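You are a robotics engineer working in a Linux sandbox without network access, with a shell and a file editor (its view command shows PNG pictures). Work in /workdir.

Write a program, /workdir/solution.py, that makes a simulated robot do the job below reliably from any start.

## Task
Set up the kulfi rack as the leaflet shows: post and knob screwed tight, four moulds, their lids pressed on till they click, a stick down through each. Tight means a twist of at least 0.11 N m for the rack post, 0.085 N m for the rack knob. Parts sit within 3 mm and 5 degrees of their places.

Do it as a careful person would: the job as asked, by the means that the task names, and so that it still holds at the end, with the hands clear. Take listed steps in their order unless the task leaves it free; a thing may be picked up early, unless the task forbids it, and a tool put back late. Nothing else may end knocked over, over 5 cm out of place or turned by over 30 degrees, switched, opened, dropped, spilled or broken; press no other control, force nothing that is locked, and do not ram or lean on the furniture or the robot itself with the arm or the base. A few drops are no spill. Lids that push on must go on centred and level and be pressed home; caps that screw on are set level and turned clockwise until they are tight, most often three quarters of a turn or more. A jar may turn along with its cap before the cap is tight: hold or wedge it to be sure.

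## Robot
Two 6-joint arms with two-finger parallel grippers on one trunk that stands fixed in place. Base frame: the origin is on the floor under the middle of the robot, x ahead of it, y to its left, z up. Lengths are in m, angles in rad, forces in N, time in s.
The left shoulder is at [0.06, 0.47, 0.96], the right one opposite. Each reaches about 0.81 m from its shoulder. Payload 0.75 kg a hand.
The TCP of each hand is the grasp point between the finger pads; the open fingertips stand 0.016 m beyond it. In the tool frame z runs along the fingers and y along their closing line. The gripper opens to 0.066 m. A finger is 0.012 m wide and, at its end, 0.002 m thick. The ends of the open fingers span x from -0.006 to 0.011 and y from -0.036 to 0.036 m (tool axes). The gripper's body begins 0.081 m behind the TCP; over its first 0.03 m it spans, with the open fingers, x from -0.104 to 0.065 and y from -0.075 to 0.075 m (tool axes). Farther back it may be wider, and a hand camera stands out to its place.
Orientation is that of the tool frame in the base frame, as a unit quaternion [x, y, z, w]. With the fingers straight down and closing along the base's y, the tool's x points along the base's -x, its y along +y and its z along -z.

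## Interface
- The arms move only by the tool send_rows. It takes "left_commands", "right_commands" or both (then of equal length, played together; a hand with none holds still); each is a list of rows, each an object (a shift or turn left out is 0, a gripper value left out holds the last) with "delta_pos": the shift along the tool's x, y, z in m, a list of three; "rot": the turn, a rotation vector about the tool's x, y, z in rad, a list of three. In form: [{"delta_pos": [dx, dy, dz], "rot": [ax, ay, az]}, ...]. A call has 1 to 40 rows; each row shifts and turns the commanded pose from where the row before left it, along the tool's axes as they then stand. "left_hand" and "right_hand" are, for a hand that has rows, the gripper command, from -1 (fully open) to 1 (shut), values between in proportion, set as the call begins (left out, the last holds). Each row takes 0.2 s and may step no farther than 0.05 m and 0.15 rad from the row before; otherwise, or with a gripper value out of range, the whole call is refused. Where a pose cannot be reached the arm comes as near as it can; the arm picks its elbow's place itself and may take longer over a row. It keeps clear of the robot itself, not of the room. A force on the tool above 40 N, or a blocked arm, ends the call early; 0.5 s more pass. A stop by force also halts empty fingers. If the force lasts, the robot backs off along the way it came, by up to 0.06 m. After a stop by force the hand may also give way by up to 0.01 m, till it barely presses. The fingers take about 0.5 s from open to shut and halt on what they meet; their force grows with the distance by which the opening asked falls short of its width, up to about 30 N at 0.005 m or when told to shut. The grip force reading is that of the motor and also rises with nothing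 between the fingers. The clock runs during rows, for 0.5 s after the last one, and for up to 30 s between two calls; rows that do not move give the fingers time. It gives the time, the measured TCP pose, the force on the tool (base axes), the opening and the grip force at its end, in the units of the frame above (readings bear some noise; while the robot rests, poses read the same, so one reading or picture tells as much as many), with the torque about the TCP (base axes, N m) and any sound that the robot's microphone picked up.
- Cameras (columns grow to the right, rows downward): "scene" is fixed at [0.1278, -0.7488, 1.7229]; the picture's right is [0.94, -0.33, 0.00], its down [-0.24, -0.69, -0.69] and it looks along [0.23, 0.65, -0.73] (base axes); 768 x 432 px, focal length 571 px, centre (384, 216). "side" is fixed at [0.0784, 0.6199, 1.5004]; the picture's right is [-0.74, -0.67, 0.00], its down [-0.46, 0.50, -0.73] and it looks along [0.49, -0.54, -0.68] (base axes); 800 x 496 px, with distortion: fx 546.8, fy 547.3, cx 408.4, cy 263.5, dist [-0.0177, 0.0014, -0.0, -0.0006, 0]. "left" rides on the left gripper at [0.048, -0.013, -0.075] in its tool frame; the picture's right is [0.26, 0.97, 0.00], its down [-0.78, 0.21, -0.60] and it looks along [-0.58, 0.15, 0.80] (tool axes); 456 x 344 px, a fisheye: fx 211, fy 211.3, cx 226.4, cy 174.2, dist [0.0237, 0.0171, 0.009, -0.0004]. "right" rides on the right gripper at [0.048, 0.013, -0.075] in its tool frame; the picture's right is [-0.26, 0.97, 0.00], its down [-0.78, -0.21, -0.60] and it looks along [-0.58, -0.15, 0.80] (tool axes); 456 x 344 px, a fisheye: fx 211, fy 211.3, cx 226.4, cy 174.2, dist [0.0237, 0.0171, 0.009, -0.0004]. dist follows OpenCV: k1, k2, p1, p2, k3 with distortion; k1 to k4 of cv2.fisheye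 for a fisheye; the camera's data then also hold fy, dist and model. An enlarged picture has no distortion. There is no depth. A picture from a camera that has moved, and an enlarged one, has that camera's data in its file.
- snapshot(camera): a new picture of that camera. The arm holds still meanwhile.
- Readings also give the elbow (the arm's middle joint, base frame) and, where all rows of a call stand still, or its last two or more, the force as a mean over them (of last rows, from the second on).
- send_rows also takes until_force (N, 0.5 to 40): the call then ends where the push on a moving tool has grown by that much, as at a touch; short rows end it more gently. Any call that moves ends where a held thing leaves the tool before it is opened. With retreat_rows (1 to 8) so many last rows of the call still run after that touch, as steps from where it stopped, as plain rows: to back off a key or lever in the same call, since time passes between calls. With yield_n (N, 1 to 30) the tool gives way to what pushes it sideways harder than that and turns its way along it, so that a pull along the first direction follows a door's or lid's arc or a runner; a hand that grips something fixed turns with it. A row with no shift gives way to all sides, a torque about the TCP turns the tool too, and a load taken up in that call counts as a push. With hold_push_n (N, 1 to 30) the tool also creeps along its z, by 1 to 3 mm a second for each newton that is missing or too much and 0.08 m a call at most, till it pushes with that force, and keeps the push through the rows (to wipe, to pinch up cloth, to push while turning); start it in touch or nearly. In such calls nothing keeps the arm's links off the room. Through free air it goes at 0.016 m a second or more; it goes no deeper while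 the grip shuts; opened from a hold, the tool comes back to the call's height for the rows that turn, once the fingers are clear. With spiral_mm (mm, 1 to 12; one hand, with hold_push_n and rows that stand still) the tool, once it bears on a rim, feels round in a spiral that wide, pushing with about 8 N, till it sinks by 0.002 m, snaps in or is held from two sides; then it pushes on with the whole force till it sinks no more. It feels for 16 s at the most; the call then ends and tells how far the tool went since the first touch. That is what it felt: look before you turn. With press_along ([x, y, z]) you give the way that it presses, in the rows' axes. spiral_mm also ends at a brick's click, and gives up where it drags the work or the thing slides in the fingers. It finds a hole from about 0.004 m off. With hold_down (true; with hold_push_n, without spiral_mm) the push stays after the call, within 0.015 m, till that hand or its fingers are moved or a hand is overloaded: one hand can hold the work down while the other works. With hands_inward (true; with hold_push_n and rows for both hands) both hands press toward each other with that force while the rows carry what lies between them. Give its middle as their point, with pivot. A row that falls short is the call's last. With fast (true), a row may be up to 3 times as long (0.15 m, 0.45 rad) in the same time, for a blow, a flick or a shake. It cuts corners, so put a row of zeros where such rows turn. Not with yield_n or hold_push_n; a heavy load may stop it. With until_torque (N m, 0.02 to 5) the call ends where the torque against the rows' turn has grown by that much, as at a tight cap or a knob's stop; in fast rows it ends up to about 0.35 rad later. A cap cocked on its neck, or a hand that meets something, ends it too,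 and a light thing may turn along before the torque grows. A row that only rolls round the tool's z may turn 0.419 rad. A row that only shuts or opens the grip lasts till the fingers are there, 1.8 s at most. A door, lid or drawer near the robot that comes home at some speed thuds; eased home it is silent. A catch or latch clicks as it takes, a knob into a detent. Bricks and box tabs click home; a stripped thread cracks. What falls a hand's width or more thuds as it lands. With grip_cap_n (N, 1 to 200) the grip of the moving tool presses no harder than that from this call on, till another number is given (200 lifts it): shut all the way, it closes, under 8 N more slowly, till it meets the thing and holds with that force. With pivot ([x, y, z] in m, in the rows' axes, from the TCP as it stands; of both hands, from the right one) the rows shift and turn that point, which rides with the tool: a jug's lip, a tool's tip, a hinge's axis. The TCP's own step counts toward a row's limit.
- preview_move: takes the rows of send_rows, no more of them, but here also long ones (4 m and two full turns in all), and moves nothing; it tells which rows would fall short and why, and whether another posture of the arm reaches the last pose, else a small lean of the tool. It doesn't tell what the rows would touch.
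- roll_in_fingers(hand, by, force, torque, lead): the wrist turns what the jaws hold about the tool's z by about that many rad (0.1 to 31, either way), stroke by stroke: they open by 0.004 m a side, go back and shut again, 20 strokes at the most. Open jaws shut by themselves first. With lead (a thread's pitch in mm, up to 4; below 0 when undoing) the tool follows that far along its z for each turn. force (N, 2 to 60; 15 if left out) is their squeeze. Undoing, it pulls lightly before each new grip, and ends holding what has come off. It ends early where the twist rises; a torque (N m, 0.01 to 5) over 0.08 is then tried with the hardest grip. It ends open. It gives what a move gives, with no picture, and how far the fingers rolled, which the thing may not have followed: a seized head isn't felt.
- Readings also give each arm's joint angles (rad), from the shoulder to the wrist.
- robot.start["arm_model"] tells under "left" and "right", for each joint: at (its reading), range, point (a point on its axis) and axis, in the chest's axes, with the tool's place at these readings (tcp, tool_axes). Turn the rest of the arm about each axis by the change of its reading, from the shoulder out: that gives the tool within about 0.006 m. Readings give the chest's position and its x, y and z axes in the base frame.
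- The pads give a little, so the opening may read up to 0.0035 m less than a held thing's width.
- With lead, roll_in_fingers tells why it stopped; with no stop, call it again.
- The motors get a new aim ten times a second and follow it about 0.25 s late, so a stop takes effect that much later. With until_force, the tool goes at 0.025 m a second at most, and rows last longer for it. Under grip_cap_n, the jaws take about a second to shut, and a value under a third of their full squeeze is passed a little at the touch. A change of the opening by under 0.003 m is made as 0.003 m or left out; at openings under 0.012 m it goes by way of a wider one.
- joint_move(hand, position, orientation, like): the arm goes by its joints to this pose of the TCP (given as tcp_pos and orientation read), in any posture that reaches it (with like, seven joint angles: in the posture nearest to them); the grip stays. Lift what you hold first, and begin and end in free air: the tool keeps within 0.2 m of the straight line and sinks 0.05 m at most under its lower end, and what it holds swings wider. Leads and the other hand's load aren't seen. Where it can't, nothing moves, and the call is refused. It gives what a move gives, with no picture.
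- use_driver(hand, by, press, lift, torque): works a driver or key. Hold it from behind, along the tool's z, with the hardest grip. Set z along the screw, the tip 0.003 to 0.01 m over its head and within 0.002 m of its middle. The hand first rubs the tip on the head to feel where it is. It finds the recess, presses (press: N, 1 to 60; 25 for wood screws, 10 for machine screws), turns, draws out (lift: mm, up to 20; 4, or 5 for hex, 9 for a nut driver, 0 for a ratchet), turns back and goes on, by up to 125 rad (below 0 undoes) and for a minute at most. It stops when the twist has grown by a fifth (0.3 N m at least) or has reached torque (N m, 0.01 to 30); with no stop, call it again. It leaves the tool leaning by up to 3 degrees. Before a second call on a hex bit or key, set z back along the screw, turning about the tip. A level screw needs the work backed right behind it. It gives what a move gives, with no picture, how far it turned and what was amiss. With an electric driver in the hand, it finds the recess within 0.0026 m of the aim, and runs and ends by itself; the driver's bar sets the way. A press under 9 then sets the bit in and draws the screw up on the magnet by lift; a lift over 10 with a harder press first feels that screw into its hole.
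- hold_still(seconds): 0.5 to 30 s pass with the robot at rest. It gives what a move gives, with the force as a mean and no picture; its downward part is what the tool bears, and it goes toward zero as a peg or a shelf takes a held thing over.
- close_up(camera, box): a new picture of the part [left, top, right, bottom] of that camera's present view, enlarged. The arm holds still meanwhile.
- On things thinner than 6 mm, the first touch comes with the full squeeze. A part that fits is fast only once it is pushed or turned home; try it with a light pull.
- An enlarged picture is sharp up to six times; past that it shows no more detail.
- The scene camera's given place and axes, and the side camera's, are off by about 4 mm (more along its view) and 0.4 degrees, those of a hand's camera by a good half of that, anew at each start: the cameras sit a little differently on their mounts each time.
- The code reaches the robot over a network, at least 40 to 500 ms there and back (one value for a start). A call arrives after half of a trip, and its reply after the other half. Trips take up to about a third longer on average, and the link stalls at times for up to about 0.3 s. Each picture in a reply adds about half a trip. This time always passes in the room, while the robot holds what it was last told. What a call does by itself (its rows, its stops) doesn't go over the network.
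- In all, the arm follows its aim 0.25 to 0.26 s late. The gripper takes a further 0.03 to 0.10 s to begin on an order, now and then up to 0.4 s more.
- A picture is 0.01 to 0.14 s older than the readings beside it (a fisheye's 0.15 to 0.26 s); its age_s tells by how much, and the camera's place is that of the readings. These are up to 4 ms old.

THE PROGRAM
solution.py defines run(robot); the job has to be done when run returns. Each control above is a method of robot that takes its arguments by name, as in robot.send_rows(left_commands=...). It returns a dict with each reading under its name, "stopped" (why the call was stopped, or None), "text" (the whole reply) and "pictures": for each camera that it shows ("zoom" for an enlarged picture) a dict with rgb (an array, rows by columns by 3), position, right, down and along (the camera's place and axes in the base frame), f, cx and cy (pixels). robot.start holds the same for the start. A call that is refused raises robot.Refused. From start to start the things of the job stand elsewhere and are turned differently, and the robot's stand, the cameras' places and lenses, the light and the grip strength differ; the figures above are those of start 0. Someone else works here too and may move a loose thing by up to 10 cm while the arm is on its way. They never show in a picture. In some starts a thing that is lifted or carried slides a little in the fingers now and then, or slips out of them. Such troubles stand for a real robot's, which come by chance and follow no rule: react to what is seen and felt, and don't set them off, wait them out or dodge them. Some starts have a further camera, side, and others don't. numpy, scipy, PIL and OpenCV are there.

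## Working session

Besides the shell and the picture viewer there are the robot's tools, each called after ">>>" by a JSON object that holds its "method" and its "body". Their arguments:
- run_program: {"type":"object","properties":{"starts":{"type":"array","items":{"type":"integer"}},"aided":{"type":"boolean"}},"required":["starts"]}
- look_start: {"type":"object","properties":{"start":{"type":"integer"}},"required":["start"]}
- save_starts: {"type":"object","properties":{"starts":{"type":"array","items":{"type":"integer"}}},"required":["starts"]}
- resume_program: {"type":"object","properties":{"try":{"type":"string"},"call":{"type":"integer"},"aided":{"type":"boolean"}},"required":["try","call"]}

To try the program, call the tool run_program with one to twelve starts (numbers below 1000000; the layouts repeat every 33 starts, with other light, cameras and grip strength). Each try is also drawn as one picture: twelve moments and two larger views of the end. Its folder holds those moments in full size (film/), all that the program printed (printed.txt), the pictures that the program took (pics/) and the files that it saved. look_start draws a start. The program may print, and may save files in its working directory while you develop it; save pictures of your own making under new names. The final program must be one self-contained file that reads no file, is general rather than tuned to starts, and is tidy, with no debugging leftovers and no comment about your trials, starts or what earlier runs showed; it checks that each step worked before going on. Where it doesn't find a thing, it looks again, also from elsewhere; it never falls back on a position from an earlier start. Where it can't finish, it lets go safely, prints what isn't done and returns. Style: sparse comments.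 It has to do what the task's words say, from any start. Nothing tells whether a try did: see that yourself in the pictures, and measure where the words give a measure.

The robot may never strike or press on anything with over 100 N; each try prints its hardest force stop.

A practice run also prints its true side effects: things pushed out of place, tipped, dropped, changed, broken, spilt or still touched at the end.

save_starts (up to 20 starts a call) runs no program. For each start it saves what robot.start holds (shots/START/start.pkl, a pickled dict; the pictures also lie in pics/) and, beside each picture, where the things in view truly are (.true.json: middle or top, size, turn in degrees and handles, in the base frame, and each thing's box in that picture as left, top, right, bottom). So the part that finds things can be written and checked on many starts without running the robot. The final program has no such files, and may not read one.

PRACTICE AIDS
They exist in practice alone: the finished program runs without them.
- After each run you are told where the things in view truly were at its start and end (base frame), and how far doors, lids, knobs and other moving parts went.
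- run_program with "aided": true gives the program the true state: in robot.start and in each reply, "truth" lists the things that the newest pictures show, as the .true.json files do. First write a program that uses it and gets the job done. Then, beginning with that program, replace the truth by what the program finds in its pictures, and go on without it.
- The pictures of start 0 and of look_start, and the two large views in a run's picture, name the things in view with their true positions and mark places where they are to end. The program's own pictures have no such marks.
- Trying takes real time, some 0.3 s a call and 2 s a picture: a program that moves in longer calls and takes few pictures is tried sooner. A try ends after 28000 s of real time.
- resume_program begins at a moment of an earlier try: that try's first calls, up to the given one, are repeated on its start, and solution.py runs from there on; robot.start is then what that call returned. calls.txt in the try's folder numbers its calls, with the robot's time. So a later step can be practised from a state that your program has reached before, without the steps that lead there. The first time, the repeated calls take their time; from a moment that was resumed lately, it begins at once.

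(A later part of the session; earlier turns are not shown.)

```bash
cd /workdir; cat dev/ctx.sh; wc -l dev/*.py
```

```text
# ctx.sh RUN PATTERN before after [nth] [width]
f=$(ls /workdir/runs/$1*/log.txt | head -1); n=$(grep -nE "$2" $f | sed -n "${5:-1}p" | cut -d: -f1); sed -n "$((n-$3)),$((n+$4))p" $f | sed -E 's/ z\[-?0.0 -?0.0 1.0\]//g; s/ Tz [-0-9.]+//' | cut -c1-${6:-150}
   267 dev/arm.py
    29 dev/bundle.py
    54 dev/core0.py
    49 dev/dbg.py
    32 dev/devlog.py
    12 dev/drops.py
    16 dev/e1.py
    23 dev/e2.py
    29 dev/e3.py
    21 dev/e4.py
    35 dev/e5.py
    22 dev/e6.py
     9 dev/e7.py
    44 dev/e8.py
     6 dev/ed.py
    28 dev/ent.py
     9 dev/f1.py
    69 dev/f2.py
     8 dev/fr.py
    20 dev/g1.py
     9 dev/g2.py
    10 dev/g3.py
    52 dev/geo.py
    52 dev/gym.py
     5 dev/head.py
  1180 dev/job.py
    12 dev/k1.py
    23 dev/k2.py
    11 dev/k3.py
    16 dev/lint.py
    12 dev/m.py
    53 dev/mdl.py
   120 dev/mock.py
    15 dev/mont.py
    47 dev/off.py
    64 dev/plan.py
    13 dev/plot.py
    21 dev/r1.py
     8 dev/r2.py
    16 dev/s1.py
    21 dev/s2.py
    18 dev/slides.py
    32 dev/slips.py
    26 dev/st.py
     1 dev/stop.py
    12 dev/summ.py
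    12 dev/t1.py
    28 dev/t2.py
    10 dev/t3.py
    16 dev/t4.py
    13 dev/t5.py
    15 dev/t6.py
    30 dev/t7.py
    14 dev/t8.py
    20 dev/t9.py
    13 dev/top.py
    11 dev/v1.py
   494 dev/vis.py
    27 dev/z1.py
    33 dev/z2.py
  3367 total
```

```bash
cd /workdir; sh dev/ctx.sh 031_start1098 "heard: pop" 22 16 1 190; echo ------; sh dev/ctx.sh 031_start1130 "heard: pop" 22 16 1 190
```

```text
pic 215 l zoom [0.2 0.4 -0.1] [0 0 0] 269 0.68 (stick <[468.9 -148.6 875.8] z[-0.013 -0.004 1.0]> 71 0.74)
over [2 0.4 12.4] [-0.013 -0.004 1]
 . 1128 r send 3 [468.5 -152.5 1001] lag [2 -1 -9] F [3 2 4] op 3.6 33
pic 216 r  [-0.1 0.1 -0.2] [0 0 0] 131 0.8 (stick <[469.3 -148.9 871.3] z[-0.012 0.001 1.0]> 77 0.81)
pic 217 l zoom [-0.2 0.2 -0.1] [0 0 0] 282 0.68 (stick <[469.4 -149.1 871.4] z[-0.012 0.002 1.0]> 81 0.78)
over [2.4 -0.1 8] [-0.012 0.002 1]
 . 1130 r send 2 [468.6 -152.3 998.2] lag [2 -1 -9] F [2 1 5] op 3.6 33
pic 218 r  [0 0.1 -0.2] [0 0 0] 124 0.8 (stick <[469.7 -148.5 868.9] z[-0.013 0.0 1.0]> 77 0.8)
pic 219 l zoom [-0.1 -0.5 0] [0 0 0] 283 0.69 (stick <[469.8 -148.8 869.2] z[-0.013 0.001 1.0]> 85 0.79)
over [2.85 0.16 5.73] [-0.013 0.001 1]
 . 1132 r send 2 [468.5 -152.2 994.6] lag [2 -1 -9] F [0 0 4] op 3.6 33
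over [0.85 0.28 2.46] [-0.006 0.004 1]
 . 1134 r send 7 [468.7 -151.7 988.7] lag [2 -1 -10] F [3 1 5] op 3.6 33
  dip 2.54 [0.32 0.81 -3.49]
 . 1137 r send 12 [468.4 -151.7 976.3] lag [2 -1 -11] F [3 2 4] op 3.6 33
  dip 14 [0.3 0.5 -15.9]
pic 220 r  [-0.3 0.6 -0.6] [0 0 0] 132 0.78 (stick <[467.1 -147.5 846.5] z[0.003 -0.002 1.0]> 69 0.76)
pic 221 l zoom [-0.3 0.3 0.1] [0 0 0] 279 0.7 (stick <[467.3 -148.2 846.8] z[0.002 0.001 1.0]> 90 0.83)
enter [0.4 0.7 -16.6] [0.002 0.001 1]
 . 1143 r send 21 [470.6 -150.4 896.2] lag [2 -1 -9] F [0 -2 7] op 3.7 33
 . 1145 r send 7 [471.6 -149.4 888.8] lag [2 0 -5] F [3 -2 14] op 3.7 33
foot [1.87 3.51 1.07] [0.006 -0.006 1]
 . 1147 r send 4 open 0.019 [471 -148.7 883.9] lag [2 0 -10] F [1 0 4] op 18.7 0 heard: pop
 . 1149 r send 8 [471.8 -147.5 919.5] lag [-1 -1 -35] F [2 1 -6] op 18.7 0
pic 222 l zoom [0.7 -0.4 -0.4] [-0.1 0 0] 1296 0.55 (rack <[415.5 -141.6 741.7] z[-0.005 -0.003 1.0]> 207 0.48) (stick <[472.0 -148.0 758.4] z[-0.04 0.002 0.999]> 62 0.76)
left at <[1.7 2.8 -1.7] z[-0.026 -0.025 0.999]> 0.76
## stick 3 t 1149 cpu 93
plan Stick right 0.0905 ((0.4 r) (0.1 r))
 . 1154 r send 12 open 0.025 [627.2 -380.2 921.8] lag [0 2 -33] F [14 -1 0] op 24.7 0
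  go miss [-1 -2 1 0 6 -2] q [-0.04 0.79 1.11 0.72 1 -1.43]
pic 223 r  [2.2 -4.2 0.4] [0 0.2 0] 453 0.68 (stick <[630.7 -383.1 741.9] z[-0.005 -0.002 1.0]> 55 0.7)
 . 1157 r send 9 [629.5 -384.5 892.9] lag [0 2 -11] F [2 -1 5] op 24.7 0
pic 224 r  [-0.2 -0.7 0.2] [0 0 0] 498 0.65 (stick <[630.8 -382.9 741.8] z[-0.004 -0.002 1.0]> 91 0.67)
 . 1159 r send 5 [629.1 -385.3 877.8] lag [0 1 -11] F [2 -1 5] op 24.7 0
 . 1160 r send 3 [628.5 -385.1 873.3] lag [-1 1 -11] F [3 0 5] op 24.7 0
at grasp [-0.11 0.77 0.77 2.46 -5.45 1.81]
 . 1162 r send 4 open 0.000 [628.5 -385.6 872.4] lag [-1 1 -12] F [-9 1 4] op 3.7 33
 . 1166 r send 12 [627.7 -385.3 926.7] lag [-2 1 -41] F [2 1 -7] op 3.7 33
pic 225 r  [0.3 -0.4 0.3] [-0.1 0.1 0] 504 0.68 (stick <[634.0 -379.5 796.4] z[-0.025 -0.032 0.999]> 90 0.71)
------
pic 191 l zoom [0.2 -0.2 0.2] [0 -0.1 0] 255 0.62 (stick <[410.5 -87.2 878.1] z[-0.018 0.052 0.999]> 58 0.72)
over [4.4 -9.8 13.1] [-0.018 0.052 0.999]
 . 895 r send 2 [408.1 -82.2 1010] lag [2 -2 -22] F [11 7 2] op 3.4 33
pic 192 r  [0 0 0] [0 0 0] 89 0.78 (stick <[407.9 -76.9 880.4] z[-0.01 -0.006 1.0]> 89 0.75)
pic 193 l zoom [-0.1 0 0.1] [0 0 0] 258 0.58 (stick <[408.3 -77.5 880.6] z[-0.008 -0.008 1.0]> 59 0.61)
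over [2.3 0 15.6] [-0.008 -0.008 1]
 . 896 r send 3 [408.4 -81.9 999.4] lag [1 -4 -8] F [2 0 4] op 3.4 34
pic 194 r  [0 0 0] [0 0 0] 93 0.79 (stick <[407.4 -77.9 869.8] z[-0.002 -0.002 1.0]> 93 0.75)
pic 195 l zoom [-0.3 -0.1 0] [0 0 0] 277 0.62 (stick <[407.7 -78.1 869.8] z[-0.001 -0.004 1.0]> 79 0.7)
over [1.68 -0.72 4.82] [-0.001 -0.004 1]
 . 899 r send 7 [409.2 -81.5 993.3] lag [2 -4 -7] F [2 0 4] op 3.4 33
  dip 0.176 [1.81 -0.4 -1.29]
 . 900 r send 6 [409.4 -81.3 989.3] lag [2 -4 -7] F [2 1 4] op 3.4 32
  dip 5.29 [2.04 -0.1 -5.27]
 . 903 r send 10 [409.5 -81.2 980.9] lag [2 -4 -6] F [0 0 5] op 3.4 33
  dip 14 [1.7 -0.6 -13.7]
pic 196 r  [-0.8 -1.4 -0.3] [0 0 0] 104 0.79 (stick <[406.8 -77.3 851.0] z[0.006 -0.011 1.0]> 90 0.74)
pic 197 l zoom [-2.1 -1.4 0.1] [0 0 0] 271 0.62 (stick <[406.5 -77.1 850.6] z[0.004 -0.009 1.0]> 80 0.71)
enter [0.5 0.3 -14.4] [0.004 -0.009 1]
 . 908 r send 22 [411 -82 898.7] lag [-1 -3 -6] F [-1 -1 6] op 3.4 33
 . 910 r send 7 [410.4 -81.7 890] lag [-2 -2 -4] F [0 -1 9] op 3.4 32
foot [-1.24 2.57 -0.32] [0.011 -0.018 1]
 . 912 r send 4 open 0.019 [411.7 -81.8 887] lag [0 -2 -7] F [-1 0 4] op 19.3 0 heard: pop
 . 914 r send 8 [413.3 -82.4 922.2] lag [0 -4 -32] F [0 1 -7] op 19.3 0
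pic 198 l zoom [-0.2 0.9 0] [0 0.1 0.2] 1460 0.54 (rack <[359.7 -106.8 741.3] z[0.0 0.004 1.0]> 220 0.49) (stick <[403.8 -79.4 760.5] z[0.029 0.023 0.999]> 63 0.67)
left at <[2.0 0.6 1.3] z[-0.023 -0.026 0.999]> 0.668
## stick 3 t 914 cpu 88
plan Stick right 0.0228 ((0 r) (0 r))
 . 920 r send 23 open 0.025 [533.1 -304.5 922] lag [-1 -3 -27] F [15 6 0] op 25.5 0
  go miss [-3 0 1 -8 9 6] q [0.38 0.64 1.23 -0.11 1.14 0.68]
pic 199 r  [-0.6 0.2 0.4] [0 -0.3 0.2] 338 0.8 (stick <[529.0 -304.4 742.0] z[-0.006 -0.006 1.0]> 35 0.65)
 . 923 r send 9 [531.8 -305 895.7] lag [1 -4 -7] F [2 -1 5] op 25.5 0
pic 200 r  [-0.3 -0.7 -0.2] [0.1 -0.2 0.1] 363 0.76 (stick <[529.0 -304.4 742.0] z[-0.007 -0.009 1.0]> 45 0.65)
 . 925 r send 6 [530.4 -305 879.6] lag [0 -2 -6] F [2 1 4] op 25.5 0
 . 926 r send 3 [529.7 -305.1 872.1] lag [-1 -2 -8] F [-4 0 3] op 25.5 0
at grasp [0.58 0.82 -1.29 2.4 -2.08 -3.83]
 . 928 r send 4 open 0.000 [530.1 -306.2 871.3] lag [0 -3 -9] F [-4 -1 5] op 3.6 33
 . 930 r send 11 [529.7 -308.7 927.6] lag [-3 -5 -32] F [0 0 -7] op 3.6 33
pic 201 r  [-0.5 0 0.1] [0.1 -0.2 0.1] 346 0.8 (stick <[528.3 -306.1 798.8] z[-0.005 -0.011 1.0]> 40 0.61)
```

```bash
cd /workdir; cat dev/arm.py
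```

```text
# ---------------------------------------------------------------- arms

UPPER_ARM, FOREARM, HAND = .3059, .3, .1997
WRIST_TO_TOOL = np.array([[0., 0, 1], [0, 1, 0], [-1, 0, 0]])
WIDEST = .066


def pointing(heading, tilt, roll=0.):
    """Tool axes: fingers down, tipped forward toward the heading, rolled about themselves (degrees)."""
    heading, tilt, roll = np.radians([heading, tilt, roll])
    return about(2, heading) @ about(1, -tilt) @ np.diag([-1., 1, -1]) @ about(2, roll)


def about(axis, a):
    c, s = np.cos(a), np.sin(a)
    return np.array([[1, 0, 0], [0, c, -s], [0, s, c]] if axis == 0 else
                    [[c, 0, s], [0, 1, 0], [-s, 0, c]] if axis == 1 else [[c, -s, 0], [s, c, 0], [0, 0, 1]])


def beyond(value, limit, scale):
    return (np.maximum(value - limit, 0) / scale) ** 2


class Arm:
    """One arm with its camera. Poses are true ones; the readings are corrected by a Kalman filter."""

    # joint offsets, sag of four joints, camera mount, shift against the board, and what is left near the present pose
    SPREAD = np.r_[.02, .02, .02, .05, .04, .05, .002, .003, .01, .01, [.003] * 3, [.004] * 3,
                   .008, .008, .003, [.0008] * 3, [.002] * 3]

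    def __init__(self, robot, name):
        self.robot, self.name = robot, name
        model, chest = robot.start['arm_model'][name], np.array(robot.start['chest position'])
        self.shoulder = chest + model['point'][1]
        tool = Pose(chest + model['tcp'], Rotation.from_matrix(np.array(model['tool_axes']).T).as_matrix())
        self.lens = View(robot.start['pictures'][name])
        self.mount = tool.inv @ self.lens.read
        self.palm = [loft(sections, np.sign(self.mount.p[1])) for sections in PALM]
        self.state, self.cov = np.zeros(len(self.SPREAD)), np.diag(self.SPREAD ** 2)
        self.read, self.aim, self.shunned = tool, None, []
        self.slack, self.side = np.zeros(6), np.zeros(6)
        self.tool, self.part, self.clear, self.clicked = Body('tool', []), None, 0., False
        self.note(robot.start)

    def joints(self, pose):
        """Joint angles for a pose (the arm taken as straight where it is out of reach), and the wrist's distance."""
        d = pose.p - HAND * pose.z - self.shoulder
        far, heading = np.linalg.norm(d), np.arctan2(d[1], d[0])
        bend = np.arccos(np.clip((far ** 2 - UPPER_ARM ** 2 - FOREARM ** 2) / (2 * UPPER_ARM * FOREARM), -1, 1))
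        lean = (np.arctan2(np.hypot(d[0], d[1]), d[2])
                - np.arctan2(FOREARM * np.sin(bend), UPPER_ARM + FOREARM * np.cos(bend)))
        M = (about(2, heading) @ about(1, lean + bend - np.pi / 2)).T @ pose.R @ WRIST_TO_TOOL.T
        return np.array([heading, lean, bend, np.arctan2(M[1, 0], -M[2, 0]), np.arccos(np.clip(M[0, 0], -1, 1)),
                         np.arctan2(M[0, 1], M[0, 2])]), far

    def chain(self, q):
        """The tool's pose, and a point on and the direction of each joint's axis."""
        R, p, points, axes = np.eye(3), self.shoulder, [], []
        lengths = 0, UPPER_ARM, 0, FOREARM, 0, HAND
        for a, axis, length in zip(q - [0, np.pi / 2, 0, 0, 0, 0], (2, 1, 1, 0, 1, 0), lengths):
            points.append(p)
            axes.append(R[:, axis])
            R = R @ about(axis, a)
            p = p + length * R[:, 0]
        return Pose(p, R @ WRIST_TO_TOOL), np.array(points), np.array(axes)

    def strain(self, pose):
        """What a pose costs for being near the arm's limits, or near one where it has failed."""
        q, far = self.joints(pose)
        near = np.array([far, -far, q[1], abs(q[3]), -q[4], q[4], abs(q[5])])
        if (near > [.597, -.2, 1.36, 2.7, -.25, 2.05, 2.85]).any():
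            return np.inf
        stops = sum(np.linalg.norm(pose.p - bad.p) < .04 and np.trace(pose.R @ bad.R.T) > 2.85 for bad in self.shunned)
        return beyond(near, [.55, -.3, 1.15, 1.5, -.6, 1.8, 1.6], [.025, .08, .15, 1.2, .3, .25, 1.2]).sum() + 2 * stops

    def bodies(self, pose, opening):
        """Fingertips, the rest of the hand, and the forearm."""
        elbow, wrist = self.chain(self.joints(pose)[0])[1][3:5]
        return [Body('tips', fingers(opening)[:2], pose), Body('hand', fingers(opening)[2:] + self.palm, pose),
                Body('forearm', LINK, Pose(elbow, swing(Z, wrist - elbow)))]

    def loads(self, q):
        tool, points, axes = self.chain(q)
        weights = [(.8, (points[1] + points[2]) / 2), (.7, (points[2] + 2 * points[4]) / 3),
                   (.75, tool @ [-.02, 0, -.1])]
        moments = np.array([9.81 * sum(m * (c - points[j]) for m, c in weights[min(j - 1, 2):]) for j in range(1, 5)])
        return moments[:, 0] * axes[1:5, 1] - moments[:, 1] * axes[1:5, 0]

    def corrected(self, read, state):
        q = self.joints(read)[0]
        true = self.chain(q + state[:6] + np.r_[0, state[6:10] * self.loads(q), 0])[0]
        return (true @ (self.chain(q)[0].inv @ read)).shifted(state[16:19]).twisted(state[19:])

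    def eye(self, state):
        return self.mount.twisted(state[10:16])

    @property
    def pose(self):
        return self.tool.pose

    def as_read(self, pose):
        read = pose
        for _ in range(4):
            read = read.twisted(self.corrected(read, self.state).twist_to(pose))
        return read

    def camera(self):
        """The camera's pose, and how it hangs on the filter's state."""
        states = self.state + np.eye(len(self.state) + 1, len(self.state), -1) * 1e-5
        at = [self.corrected(self.read, s) @ self.eye(s) for s in states]
        return at[0], np.array([at[0].twist_to(other) for other in at[1:]]).T / 1e-5

    def learn(self, H, change, cov):
        """Takes over a picture's estimate: H @ state has changed by so much and now has this covariance."""
        before = H @ self.cov @ H.T
        gain = self.cov @ H.T @ np.linalg.inv(before)
        self.state = self.state + gain @ change
        self.cov = self.cov - gain @ (before - cov) @ gain.T
        self.tool.pose = self.corrected(self.read, self.state)

    def mistrust(self, shift):
        self.cov[19:22, 19:22] += np.eye(3) * shift ** 2

    def take(self, read):
        moved = self.read.twist_to(read)
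        way = np.linalg.norm(moved[:3]) / .15 + np.linalg.norm(moved[3:]) / .8
        kept = np.r_[np.ones(19), np.full(6, np.exp(-way))]
        self.state, self.read, self.angles = self.state * kept, read, self.joints(read)[0]
        self.cov = self.cov * np.outer(kept, kept) + np.diag((1 - kept ** 2) * self.SPREAD ** 2)
        self.cov[16:18, 16:18] += np.eye(2) * .0003 ** 2
        self.tool.pose = self.corrected(read, self.state)

    def note(self, reply):
        self.reply, n = reply, self.name
        self.take(Pose(reply[n + '_tcp_pos'], Rotation.from_quat(reply[n + '_orientation']).as_matrix()))
        self.opening, self.squeeze = reply[n + '_opening'], reply[n + '_grasp_force']
        self.twist = reply[n + '_wrist_torque'][2]
        self.clicked |= 'snap' in reply['text'] or 'click' in reply['text']
        self.force = np.array(reply[n + '_force'])  #D

    def send(self, aims, opening=None, turn=.145):
        """Commands a row for each aim, or more where the step is too long."""
        grip = {} if opening is None else {self.name + '_hand': float(np.clip(1 - 2 * opening / WIDEST, -1, 1))}
        rows = []
        for aim in aims:
            t = self.aim.twist_to(aim)
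            n = int(max(np.linalg.norm(t[:3]) / .048, np.linalg.norm(t[3:]) / turn)) + 1
            rows += [{'delta_pos': (t[:3] / n @ self.aim.toward(aim, i / n).R).tolist(),
                      'rot': (t[3:] / n @ self.aim.R).tolist()} for i in range(n)]
            self.aim = aim
        aim, self.aim = self.aim, None
        for i in range(0, len(rows), 40):
            self.note(self.robot.send_rows(**{self.name + '_commands': rows[i:i + 40]}, **grip))
            trace(self, aim, 'send', len(rows), opening is not None and f'open {opening:.3f}')  #D
            if self.part and not self.holds(self.part):
                raise Trouble(f'the {self.part.name} has left the fingers')
            if self.reply['stopped'] or 'out of reach' in self.reply['text']:
                self.shunned.append(self.pose)
                raise Trouble(f'the {self.name} arm was stopped')
        self.aim = aim

    def holds(self, part):
        return .2 * part.width < self.opening < part.width + .005

    def torques(self, q, force):
        tool, points, axes = self.chain(q)
        return (axes * np.cross(tool.p - points, force)).sum(1)

    def play(self, q, push=0):
        """How far the command has to lead each joint against its load, and half the width of its dead band."""
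        load = np.r_[0, self.loads(q), 0] - push
        return (self.slack - [0, .004, 0, 0, 0, 0] - load * [0, .0032, .0013, .003, .009, 0],
                [.0015, .005, .003, .002, .003, .002] + abs(load) * [0, .0018, .0006, 0, 0, 0])

    def sync(self):
        """Makes the commanded pose known again; where that is refused, the hand rises a little first."""
        for _ in range(5):
            if self.aim:
                return
            aim, like = self.chain(self.angles + self.play(self.angles)[0])[0], self.reply[self.name + '_joint angles']
            try:
                self.note(self.robot.joint_move(hand=self.name, position=aim.p.tolist(), like=like,
                                                orientation=Rotation.from_matrix(aim.R).as_quat().tolist()))
                self.aim, self.side = aim, np.zeros(6)
            except self.robot.Refused:
                rise = {'delta_pos': (.02 * Z @ self.read.R).tolist()}
                self.note(self.robot.send_rows(**{self.name + '_commands': [rise]}))
            trace(self, aim, 'sync', bool(self.aim))  #D
        raise Trouble(f'the {self.name} arm is stuck')

    def follow(self, path, still=1, free=True, opening=None):
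        """Goes through joint angles as read, leading each joint by its friction, which it learns in free air."""
        start = turning = self.angles
        aims = []
        for q in path:
            sag, band = self.play(q)
            self.side = np.where(abs(q - turning) > .0005 + .15 * band, np.sign(q - turning), self.side)
            step = ((q - turning) * self.side > 0) * (q - turning)
            turning = turning + step
            self.slack *= np.exp(-np.linalg.norm(step[:3]) / 2)
            aims.append(self.chain(q + sag + self.side * band)[0])
        self.send(aims + aims[-1:] * still, opening)
        miss = path[-1] - self.angles
        friction(self, free, start, path[-1])  #D
        if free and np.linalg.norm(self.chain(path[-1])[0].p - self.read.p) > .025:
            raise Trouble(f'the {self.name} arm did not arrive')
        if free:
            moving = (miss * self.side > 0) | (abs(self.angles - start) > .003)
            self.slack += np.clip([.35, .6, .5, .15, .3, .15] * miss * moving, -.008, .008)

    def press(self, pose, newtons):
        """Leans toward a pose so as to push straight down there with about that force."""
        q = self.joints(self.as_read(pose))[0]
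        push = self.torques(q, -Z * newtons)
        sag, band = self.play(q, push)
        self.side = np.where(abs(push) > .2, np.sign(push), self.side)
        aim = self.chain(q + sag + self.side * band)[0]
        self.send([self.aim.toward(aim, share) for share in (.25, .5, .75, 1, 1)])

    def move(self, *poses, step=.004, **options):
        """Goes in straight lines."""
        reads = [self.read]
        for goal in map(self.as_read, poses):
            at, t = reads[-1], reads[-1].twist_to(goal)
            n = int(max(np.linalg.norm(t[:3]) / step, np.linalg.norm(t[3:]) / .1)) + 1
            reads += [at.twisted(t * (i + 1) / n) for i in range(n)]
        self.follow([self.joints(read)[0] for read in reads[1:]], **options)

    def sweep(self, *corners):
        """Joint angles along straight lines between the corners, about a row apart."""
        path = []
        for a, b in zip(corners, corners[1:]):
            n = int(np.max(abs(b - a) / [.07, .07, .1, .13, .12, .14])) + 1
            path += list(np.linspace(a, b, n + 1)[1:])
        return path

    def settle(self, pose, within=.001, height=.002):
        for _ in range(3):
            self.move(pose)
            miss = self.pose.twist_to(pose)
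            if np.hypot(*miss[:2]) < within and abs(miss[2]) < height and np.linalg.norm(miss[3:]) < .02:
                return

    def roll(self, angle, step=.4, sink=0., press=0., opening=None):
        """Sets the grip, goes in by press and turns the wrist alone, sinking per radian; returns the angle made."""
        n, before = int(abs(angle) / step) + 1, self.angles[5]
        aims = [self.aim] * (opening is not None) * 5 + [self.aim @ Pose(Z * press)]
        aims += [aims[-1] @ Pose(Z * sink * a, about(2, a)) for a in np.linspace(0, angle, n + 1)[1:]]
        self.send(aims, opening, .41)
        return self.angles[5] - before

    def grip(self, opening):
        self.send([self.aim] * 4, opening)

    def picture(self, focus=None):
        """The camera's view, or the part of it around a focus (point, radius)."""
        box = None
        if focus:
            Q = self.camera()[0].inv @ focus[0]
            half = np.clip(self.lens.f[0] * focus[1] / np.linalg.norm(Q), 38, 150)
            middle = np.clip(self.lens.px(Q), half, self.lens.size - half)
            box = np.r_[middle - half, middle + half].astype(int).tolist()
        reply = self.robot.close_up(camera=self.name, box=box) if box else self.robot.snapshot(camera=self.name)
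        view = View(reply['pictures']['zoom' if box else self.name])
        self.take(view.read @ self.mount.inv)
        record(self, reply['pictures']['zoom' if box else self.name], box, reply)  #D
        return view
```

```bash
cd /workdir; grep -n "def " dev/job.py
```

```text
3:def flat(shift, turn=.002):
8:def loose(shift, turn):
12:def pivoting(shifts, axes, pivot):
17:def bearing(a, b):
21:def apart(a, b):
25:def turns(step, end=360):
29:def lowered(pose, board):
47:    def __init__(self, pose=None):
52:    def opening(self):
56:    def upright(self):
59:    def lose(self):
63:    def approaches(self):
67:    def grasps(self, tilt):
71:    def rest(self, lean):
77:    def stances(self, board):
81:    def tumbles(self, base):
86:    def in_line(self, pose, eye):
109:    def approaches(self):
120:    def approaches(self):
125:    def grasps(self, tilt):
132:    def stances(self, board):
149:    def approaches(self):
152:    def reversed(self):
155:    def stances(self, board):
164:    def __init__(self):
174:    def __init__(self, robot):
184:    def other(self, arm):
187:    def things(self, but=()):
191:    def unused(self, kind):
194:    def placed(self, kind):
197:    def open_holes(self, kind):
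203:    def seat(self, kind, hole):
206:    def room(self, but=(), floor=()):
209:    def look(self, arm, free=None, only=None, focus=None):
227:    def calibrate(self, arm):
236:    def go(self, arm, goal, opening=None, then=(), rank=2):
252:    def crowds(self, arm, pose, bodies):
255:    def park(self, arm, rank=2):
262:    def watch(self, arm, points, tilts, fars, but=(), keep=(), extra=lambda pose: 0, wide=45):
269:        def cost(pose):
281:    def refine(self, body, trials, sights, enough=1, flaw=None):
296:    def find_board(self):
315:    def haunts(self, part, sights, least, fallen):
336:    def flaw(self, part, sights):
350:    def clearest(self, body, sights):
355:    def nearer(self, point):
358:    def second_sight(self, body, first, sights):
372:    def locate(self, body, sights, least=.4, fallen=False):
404:    def take_stock(self, part, before):
418:    def search(self, least=0):
453:    def review(self):
474:    def check_rack(self, fit):
485:    def grounded(self, part, pose):
493:    def holds(self, arm, parts):
495:        def best(part, tilts, limit=np.inf):
512:    def berth(self, arm, part, grasp, seat, under=(), limit=np.inf):
519:    def pick(self, arm, part, grasp):
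520:        def at(height):
523:        def check(share):
555:    def slipping(self, arm, pose, slide, pivot):
559:    def measure(self, arm, anchors=None, point=None, slide=.0005, pivot=.004):
582:    def cross_check(self, arm, anchors, point):
595:    def aim(self, arm, foot):
602:    def let_go(self, arm, carrier, pose, opening=None):
610:    def put_down(self, arm, place):
626:    def watch_over(self, arm, mouth, at, under):
641:    def hover(self, arm, seat, under, within, watched=True):
672:    def enter(self, arm, mouth, depth, under, point):
695:    def straddle(self, part):
712:    def dragging(self, arm):
721:    def leave_rack(self, doubt):
731:    def clearance(self, body, spot):
737:    def in_way(self, spot, margin):
746:    def survey(self):
753:    def choose_spot(self, wanted):
755:        def cost(u, v):
774:    def make_room(self, spot, margin):
783:    def set_right(self):
799:    def turn_over(self, lid):
820:    def righting(self, arm, lid, held):
830:    def effort(self, parts, without=None, *instead):
838:    def choices(self, parts):
843:    def put_aside(self, parts, spot):
861:    def uncover(self, parts, bearable=3):
872:    def free_places(self, part, spot, arm, count=6):
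894:    def block_taken(self):
898:    def bring_rack(self):
932:    def below(self, kind, hole):
937:    def fetch(self, kind):
978:    def offer(self, arm, holes):
980:        def aside(turn):
987:    def spin(self, degrees, slide=.005):
1004:    def release(self, arm, hole, watched, height=0.):
1019:    def set_on(self, kind):
1028:    def screw(self, part):
1061:    def tighten(self, arm):
1075:    def put_mould(self):
1088:    def put_lid(self):
1103:    def press_home(self, arm, pose):
1114:    def put_stick(self):
1129:    def fill(self, kind, count):
1135:    def recover(self):
1147:    def attempt(self, name, step, tries=10):
1159:    def stand_down(self):
1166:    def run(self):
1179:def run(robot):
```

```bash
cd /workdir; sed -n '1,252p' dev/job.py
```

```text
# ---------------------------------------------------------------- the parts

def flat(shift, turn=.002):
    """The spread of a thing that stays on its support."""
    return np.diag([shift, shift, .0003, .002, .002, turn])


def loose(shift, turn):
    return np.diag([shift] * 3 + [turn] * 3)


def pivoting(shifts, axes, pivot):
    """The spread of a thing that shifts along some columns, and turns about others at a pivot away from its origin."""
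    return np.block([[shifts, np.cross(pivot, axes.T).T], [0 * axes, axes]])


def bearing(a, b):
    return np.degrees(np.arctan2(b[1] - a[1], b[0] - a[0]))


def apart(a, b):
    return np.hypot(a[0] - b[0], a[1] - b[1])


def turns(step, end=360):
    return [Pose(R=about(2, a)) for a in np.radians(np.arange(0, end, step))]


def lowered(pose, board):
    """The pose set down on the board or, beside it, on the table."""
    at = board.inv @ pose.p
    return pose.shifted(-Z * (at[2] + .012 * (abs(at[:2]) > BOARD_HALF).any()))


FALLEN = np.diag([.002, .002, .0005, .012, .012, .03])


class Part(Body):
    """A round part with its axis along z.

    It is gripped at height, where it is width thick, depth beyond the TCP, with the hand leaning by one of tilts.
    Its foot goes in by entry till it sits at level over the rack's base; it may be let go drops above that.
    Lying about, it is looked for at middle over the board, and its axis leans by about one of leans.
    """
    foot, drops, entry, doubt = np.zeros(3), (0,), 0, flat(.002)

    def __init__(self, pose=None):
        super().__init__(type(self).__name__.lower(), self.pieces, pose or Pose())
        self.lost, self.hole, self.turned = pose is None, None, 0

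    @property
    def opening(self):
        return min(self.width + (.012 if self.doubt is FALLEN else .02), .06)

    @property
    def upright(self):
        return self.pose.z[2] > .85

    def lose(self):
        self.ride(None)
        self.lost, self.doubt = True, FALLEN

    def approaches(self):
        """The tilts to try; a negative one has the hand rolled half round."""
        return self.tilts if self.upright else [*range(self.tilts[0], 116, 10), -90]

    def grasps(self, tilt):
        R = pointing(0, tilt)
        return [turn @ Pose(Z * self.height - R @ [.0025, 0, self.depth], R) for turn in turns(15)]

    def rest(self, lean):
        """Its pose on a flat top, with its axis leaning toward x by so many degrees."""
        R = about(1, np.radians(lean))
        P = self.at(Pose(R=R)).points
        return Pose([-(P[:, 0].min() + P[:, 0].max()) / 2 * bool(lean), 0, -P[:, 2].min()], R)

    def stances(self, board):
        """The upright poses that it can have at its place."""
        return [lowered(self.pose, board)]

    def tumbles(self, base):
        """The poses that it can have fallen into on a base."""
        step = lambda lean: 180 if self.leans[0] else 45 if lean % 180 else 360
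        return [base @ turn @ self.rest(lean) for lean in self.leans for turn in turns(step(lean))]

    def in_line(self, pose, eye):
        """A trial (pose, spread) at that pose's height and turn, in line with the part's middle as an eye sees it."""
        now, then = self.points.mean(0), self.at(pose).points.mean(0)
        way = unit(eye - now)
        shifts = .003 * np.eye(3) + .008 * np.outer(way, way) + .003 * np.outer(pose.z, pose.z)
        axes = .1 * np.eye(3) - .06 * np.outer(way, way) * bool(self.leans[0])
        return pose.shifted(now + way * (then - now)[2] / way[2] - then), pivoting(shifts, axes, then - pose.p)


class Post(Part):
    pieces, height, width, depth, tilts, leans = POST, .087, .022, .003, range(30, 80, 10), (86, 72, 104, 0)
    level, entry, middle, catch, thread = PLATE, .0083, .01, .0038, 25


class Knob(Part):
    pieces, height, width, depth, tilts, leans = KNOB, .02, .036, .008, range(10, 70, 10), (0, 62, 90, 165)
    level, entry, middle, catch, thread = PLATE + .1, .009, .02, .0026, 38


class Mould(Part):
    pieces, height, width, depth, tilts, leans = MOULD, .0135, .0438, .008, range(70, 120, 5), (78, 62, 94, 40)
    level, entry, middle, foot, drops = PLATE, .0828, .018, -Z * .0828, (.004, .012, .02, .03)

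    def approaches(self):
        return [*self.tilts, -90]


class Lid(Part):
    """It is gripped by its boss or, overturned, by its rim."""
    pieces, depth, tilts, leans = LID, .008, range(0, 75, 5), (0, 180, 155, 25, 90)
    level, entry, middle, overturned = PLATE + .0036, .0108, .011, False
    height = property(lambda self: .005 if self.overturned else .018)
    width = property(lambda self: .0506 if self.overturned else .0146)

    def approaches(self):
        if not self.overturned:
            return self.tilts
        return (135, -140, 155, -160) if self.pose.z[2] < -.7 else (120, 90, 60, -90)

    def grasps(self, tilt):
        if self.overturned:
            return super().grasps(tilt)
        R = pointing(0, tilt)
        at = Z * (.0148 - (R @ [.0084, 0, .016])[2]) - (R @ [.0035, 0, .0135]) * [1, 1, 0]
        return [turn @ Pose(at, R) for turn in turns(15)]

    def stances(self, board):
        """Across the board's edge a lid tips over till its rim is on the table."""
        at = (board.inv @ self.pose @ (Z * self.middle)) * [1, 1, 0]
        axis = np.argmax(abs(at[:2]) - BOARD_HALF)
        out, over = np.eye(3)[axis] * np.sign(at[axis]), abs(at[axis]) - BOARD_HALF[axis]
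        found = [Pose(at - Z * .012 * (over > .02))] * int(over < .006 or over > .024)
        if -.003 < over < .032:
            tilt = np.arcsin(.012 / (.0253 + max(over - .004, 0)))
            R = rot(np.cross(Z, out) * tilt)
            found.append(Pose(at - out * over + R @ out * (over - self.middle * np.sin(tilt)) / np.cos(tilt), R))
        return [board @ pose for pose in found]


class Stick(Part):
    pieces, height, width, depth, tilts, leans = STICK, .123, .005, .008, range(10, 70, 10), (90, 74, 106)
    level, entry, middle, doubt = PLATE - .0786, .1045, .0025, np.diag([.002, .002, .0005, .04, .04, .001])

    def approaches(self):
        return self.tilts if self.upright else (20, 30, 40, 50, -60, -75, -90)

    def reversed(self):
        return self.pose @ Pose(Z * .135, about(0, np.pi))

    def stances(self, board):
        """In the post's block a stick leans to some side."""
        hole = board @ STORES['post'][0]
        return [hole @ turn @ Pose(-X * .0045, about(1, .29)) for turn in turns(20)] + [hole]


class Rack(Body):
    height, doubt = PLATE, None

    def __init__(self):
        super().__init__('rack', RACK)
        self.lost = True


# ---------------------------------------------------------------- seeing and going

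class Cell:
    """The two arms and what they know of the bench."""

    def __init__(self, robot):
        self.robot = robot
        self.arms = self.left, self.right = Arm(robot, 'left'), Arm(robot, 'right')
        self.board, self.rack = Body('board', BOARD), Rack()
        self.table, self.blocks, self.cradles, backdrop = (Body(name, pieces, carrier=self.board) for name, pieces in (
            ('table', TABLE), ('blocks', BLOCKS), ('cradles', CRADLES), ('backdrop', BACKDROP)))
        self.fixed = [self.board, self.blocks, self.table, self.cradles, backdrop, Body('stand', STAND)]
        self.parts = [kind() for kind in [Post, Knob] + [Mould, Lid, Stick] * 4]
        self.sight, self.decoys, self.gone = None, [], None

    def other(self, arm):
        return self.right if arm is self.left else self.left

    def things(self, but=()):
        absent = lambda body: body is not None and (body.lost or body is self.gone)
        return [b for b in self.fixed + [self.rack] + self.parts if not (b in but or absent(b) or absent(b.carrier))]

    def unused(self, kind):
        return [part for part in self.parts if isinstance(part, kind) and part.carrier is None]

    def placed(self, kind):
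        return [part for part in self.parts if isinstance(part, kind) and part.carrier is self.rack]

    def open_holes(self, kind):
        """The places in the rack that are ready for a part of that kind."""
        under = {Knob: Post, Lid: Mould, Stick: Lid}.get(kind)
        ready = [part.hole for part in self.placed(under)] if under else [(0, 0)] if kind is Post else HOLES
        return [hole for hole in ready if hole not in [part.hole for part in self.placed(kind)]]

    def seat(self, kind, hole):
        return self.rack.pose @ Pose([*hole, kind.level])

    def room(self, but=(), floor=()):
        return Room(self.things(but), [self.board, self.table, self.cradles, *floor])

    def look(self, arm, free=None, only=None, focus=None):
        """Corrects the arm, and the free bodies, by a picture; a focus (point, radius) enlarges it."""
        view, free, other = arm.picture(focus), free or {}, self.other(arm)
        pose, H = arm.camera()
        camera, tool = Body('camera', [], pose), arm.pose
        arm.tool.ride(camera)
        hands = other.bodies(other.pose, other.opening) + [Body('fingers', fingers(arm.opening), carrier=arm.tool)]
        resting = [part for part in self.parts if part.carrier in (None, self.rack)]
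        traced = (only or [self.board, self.blocks, self.rack] + resting) + list(free)
        spreads = {camera: np.linalg.cholesky(H @ arm.cov @ H.T), **free}
        fit = Fit([(view, camera, self.things() + hands)], spreads, traced)
        self.sight = Sight(view, camera.pose, [b.at(b.pose) for b in hands + [arm.part, other.part] if b])
        arm.tool.carrier, arm.tool.local = None, tool
        if fit.weight.sum() > .2 * len(fit.weight):
            arm.learn(H, pose.twist_to(camera.pose), fit.covariance(camera))
        sighted(arm, fit, pose, free)  #D
        return fit

    def calibrate(self, arm):
        """Finds how the camera sits on the hand, from the fingertips."""
        view, pose, H = arm.picture(), arm.eye(arm.state), np.eye(len(arm.state))[10:16]
        camera, tips = Body('camera', [], pose), Body('tips', fingers(arm.opening)[:2])
        bodies = [tips, Body('knuckles', fingers(arm.opening)[2:])]
        fit = Fit([(view, camera, bodies)], {camera: np.linalg.cholesky(H @ arm.cov @ H.T)}, [tips])
        arm.learn(H, pose.twist_to(camera.pose), fit.covariance(camera))
        log('mount', arm.state[10:16] * 1000, fit.seen(tips))  #D

    def go(self, arm, goal, opening=None, then=(), rank=2):
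        """Travels through free air, sending the other arm home if it is in the way, there or at the poses then."""
        other, width = self.other(arm), max(opening or 0, arm.opening)
        if rank and self.crowds(other, other.pose, [b for pose in (goal, *then) for b in arm.bodies(pose, width)]):
            self.park(other, rank - 1)
        way = lambda: route(arm, goal, self.things([arm.part]) + other.bodies(other.pose, other.opening), width)
        path = way() or (rank and self.park(other, rank - 1) and way()) or (rank and self.park(arm, 0) and way())
        if not path:
            arm.shunned.append(goal)
            raise Trouble(f'the {arm.name} arm has no free way')
        errors = arm.angles - arm.joints(arm.pose)[0], arm.joints(arm.as_read(goal))[0] - path[-1]
        arm.clear = 0
        arm.follow(path + np.linspace(*errors, len(path) + 1)[1:], still=2, opening=opening)
        log('  go miss', (arm.pose.twist_to(goal) * 1000).round(), 'q', path[-1].round(2))  #D
        arm.clear = goal.p[2]

    def crowds(self, arm, pose, bodies):
```

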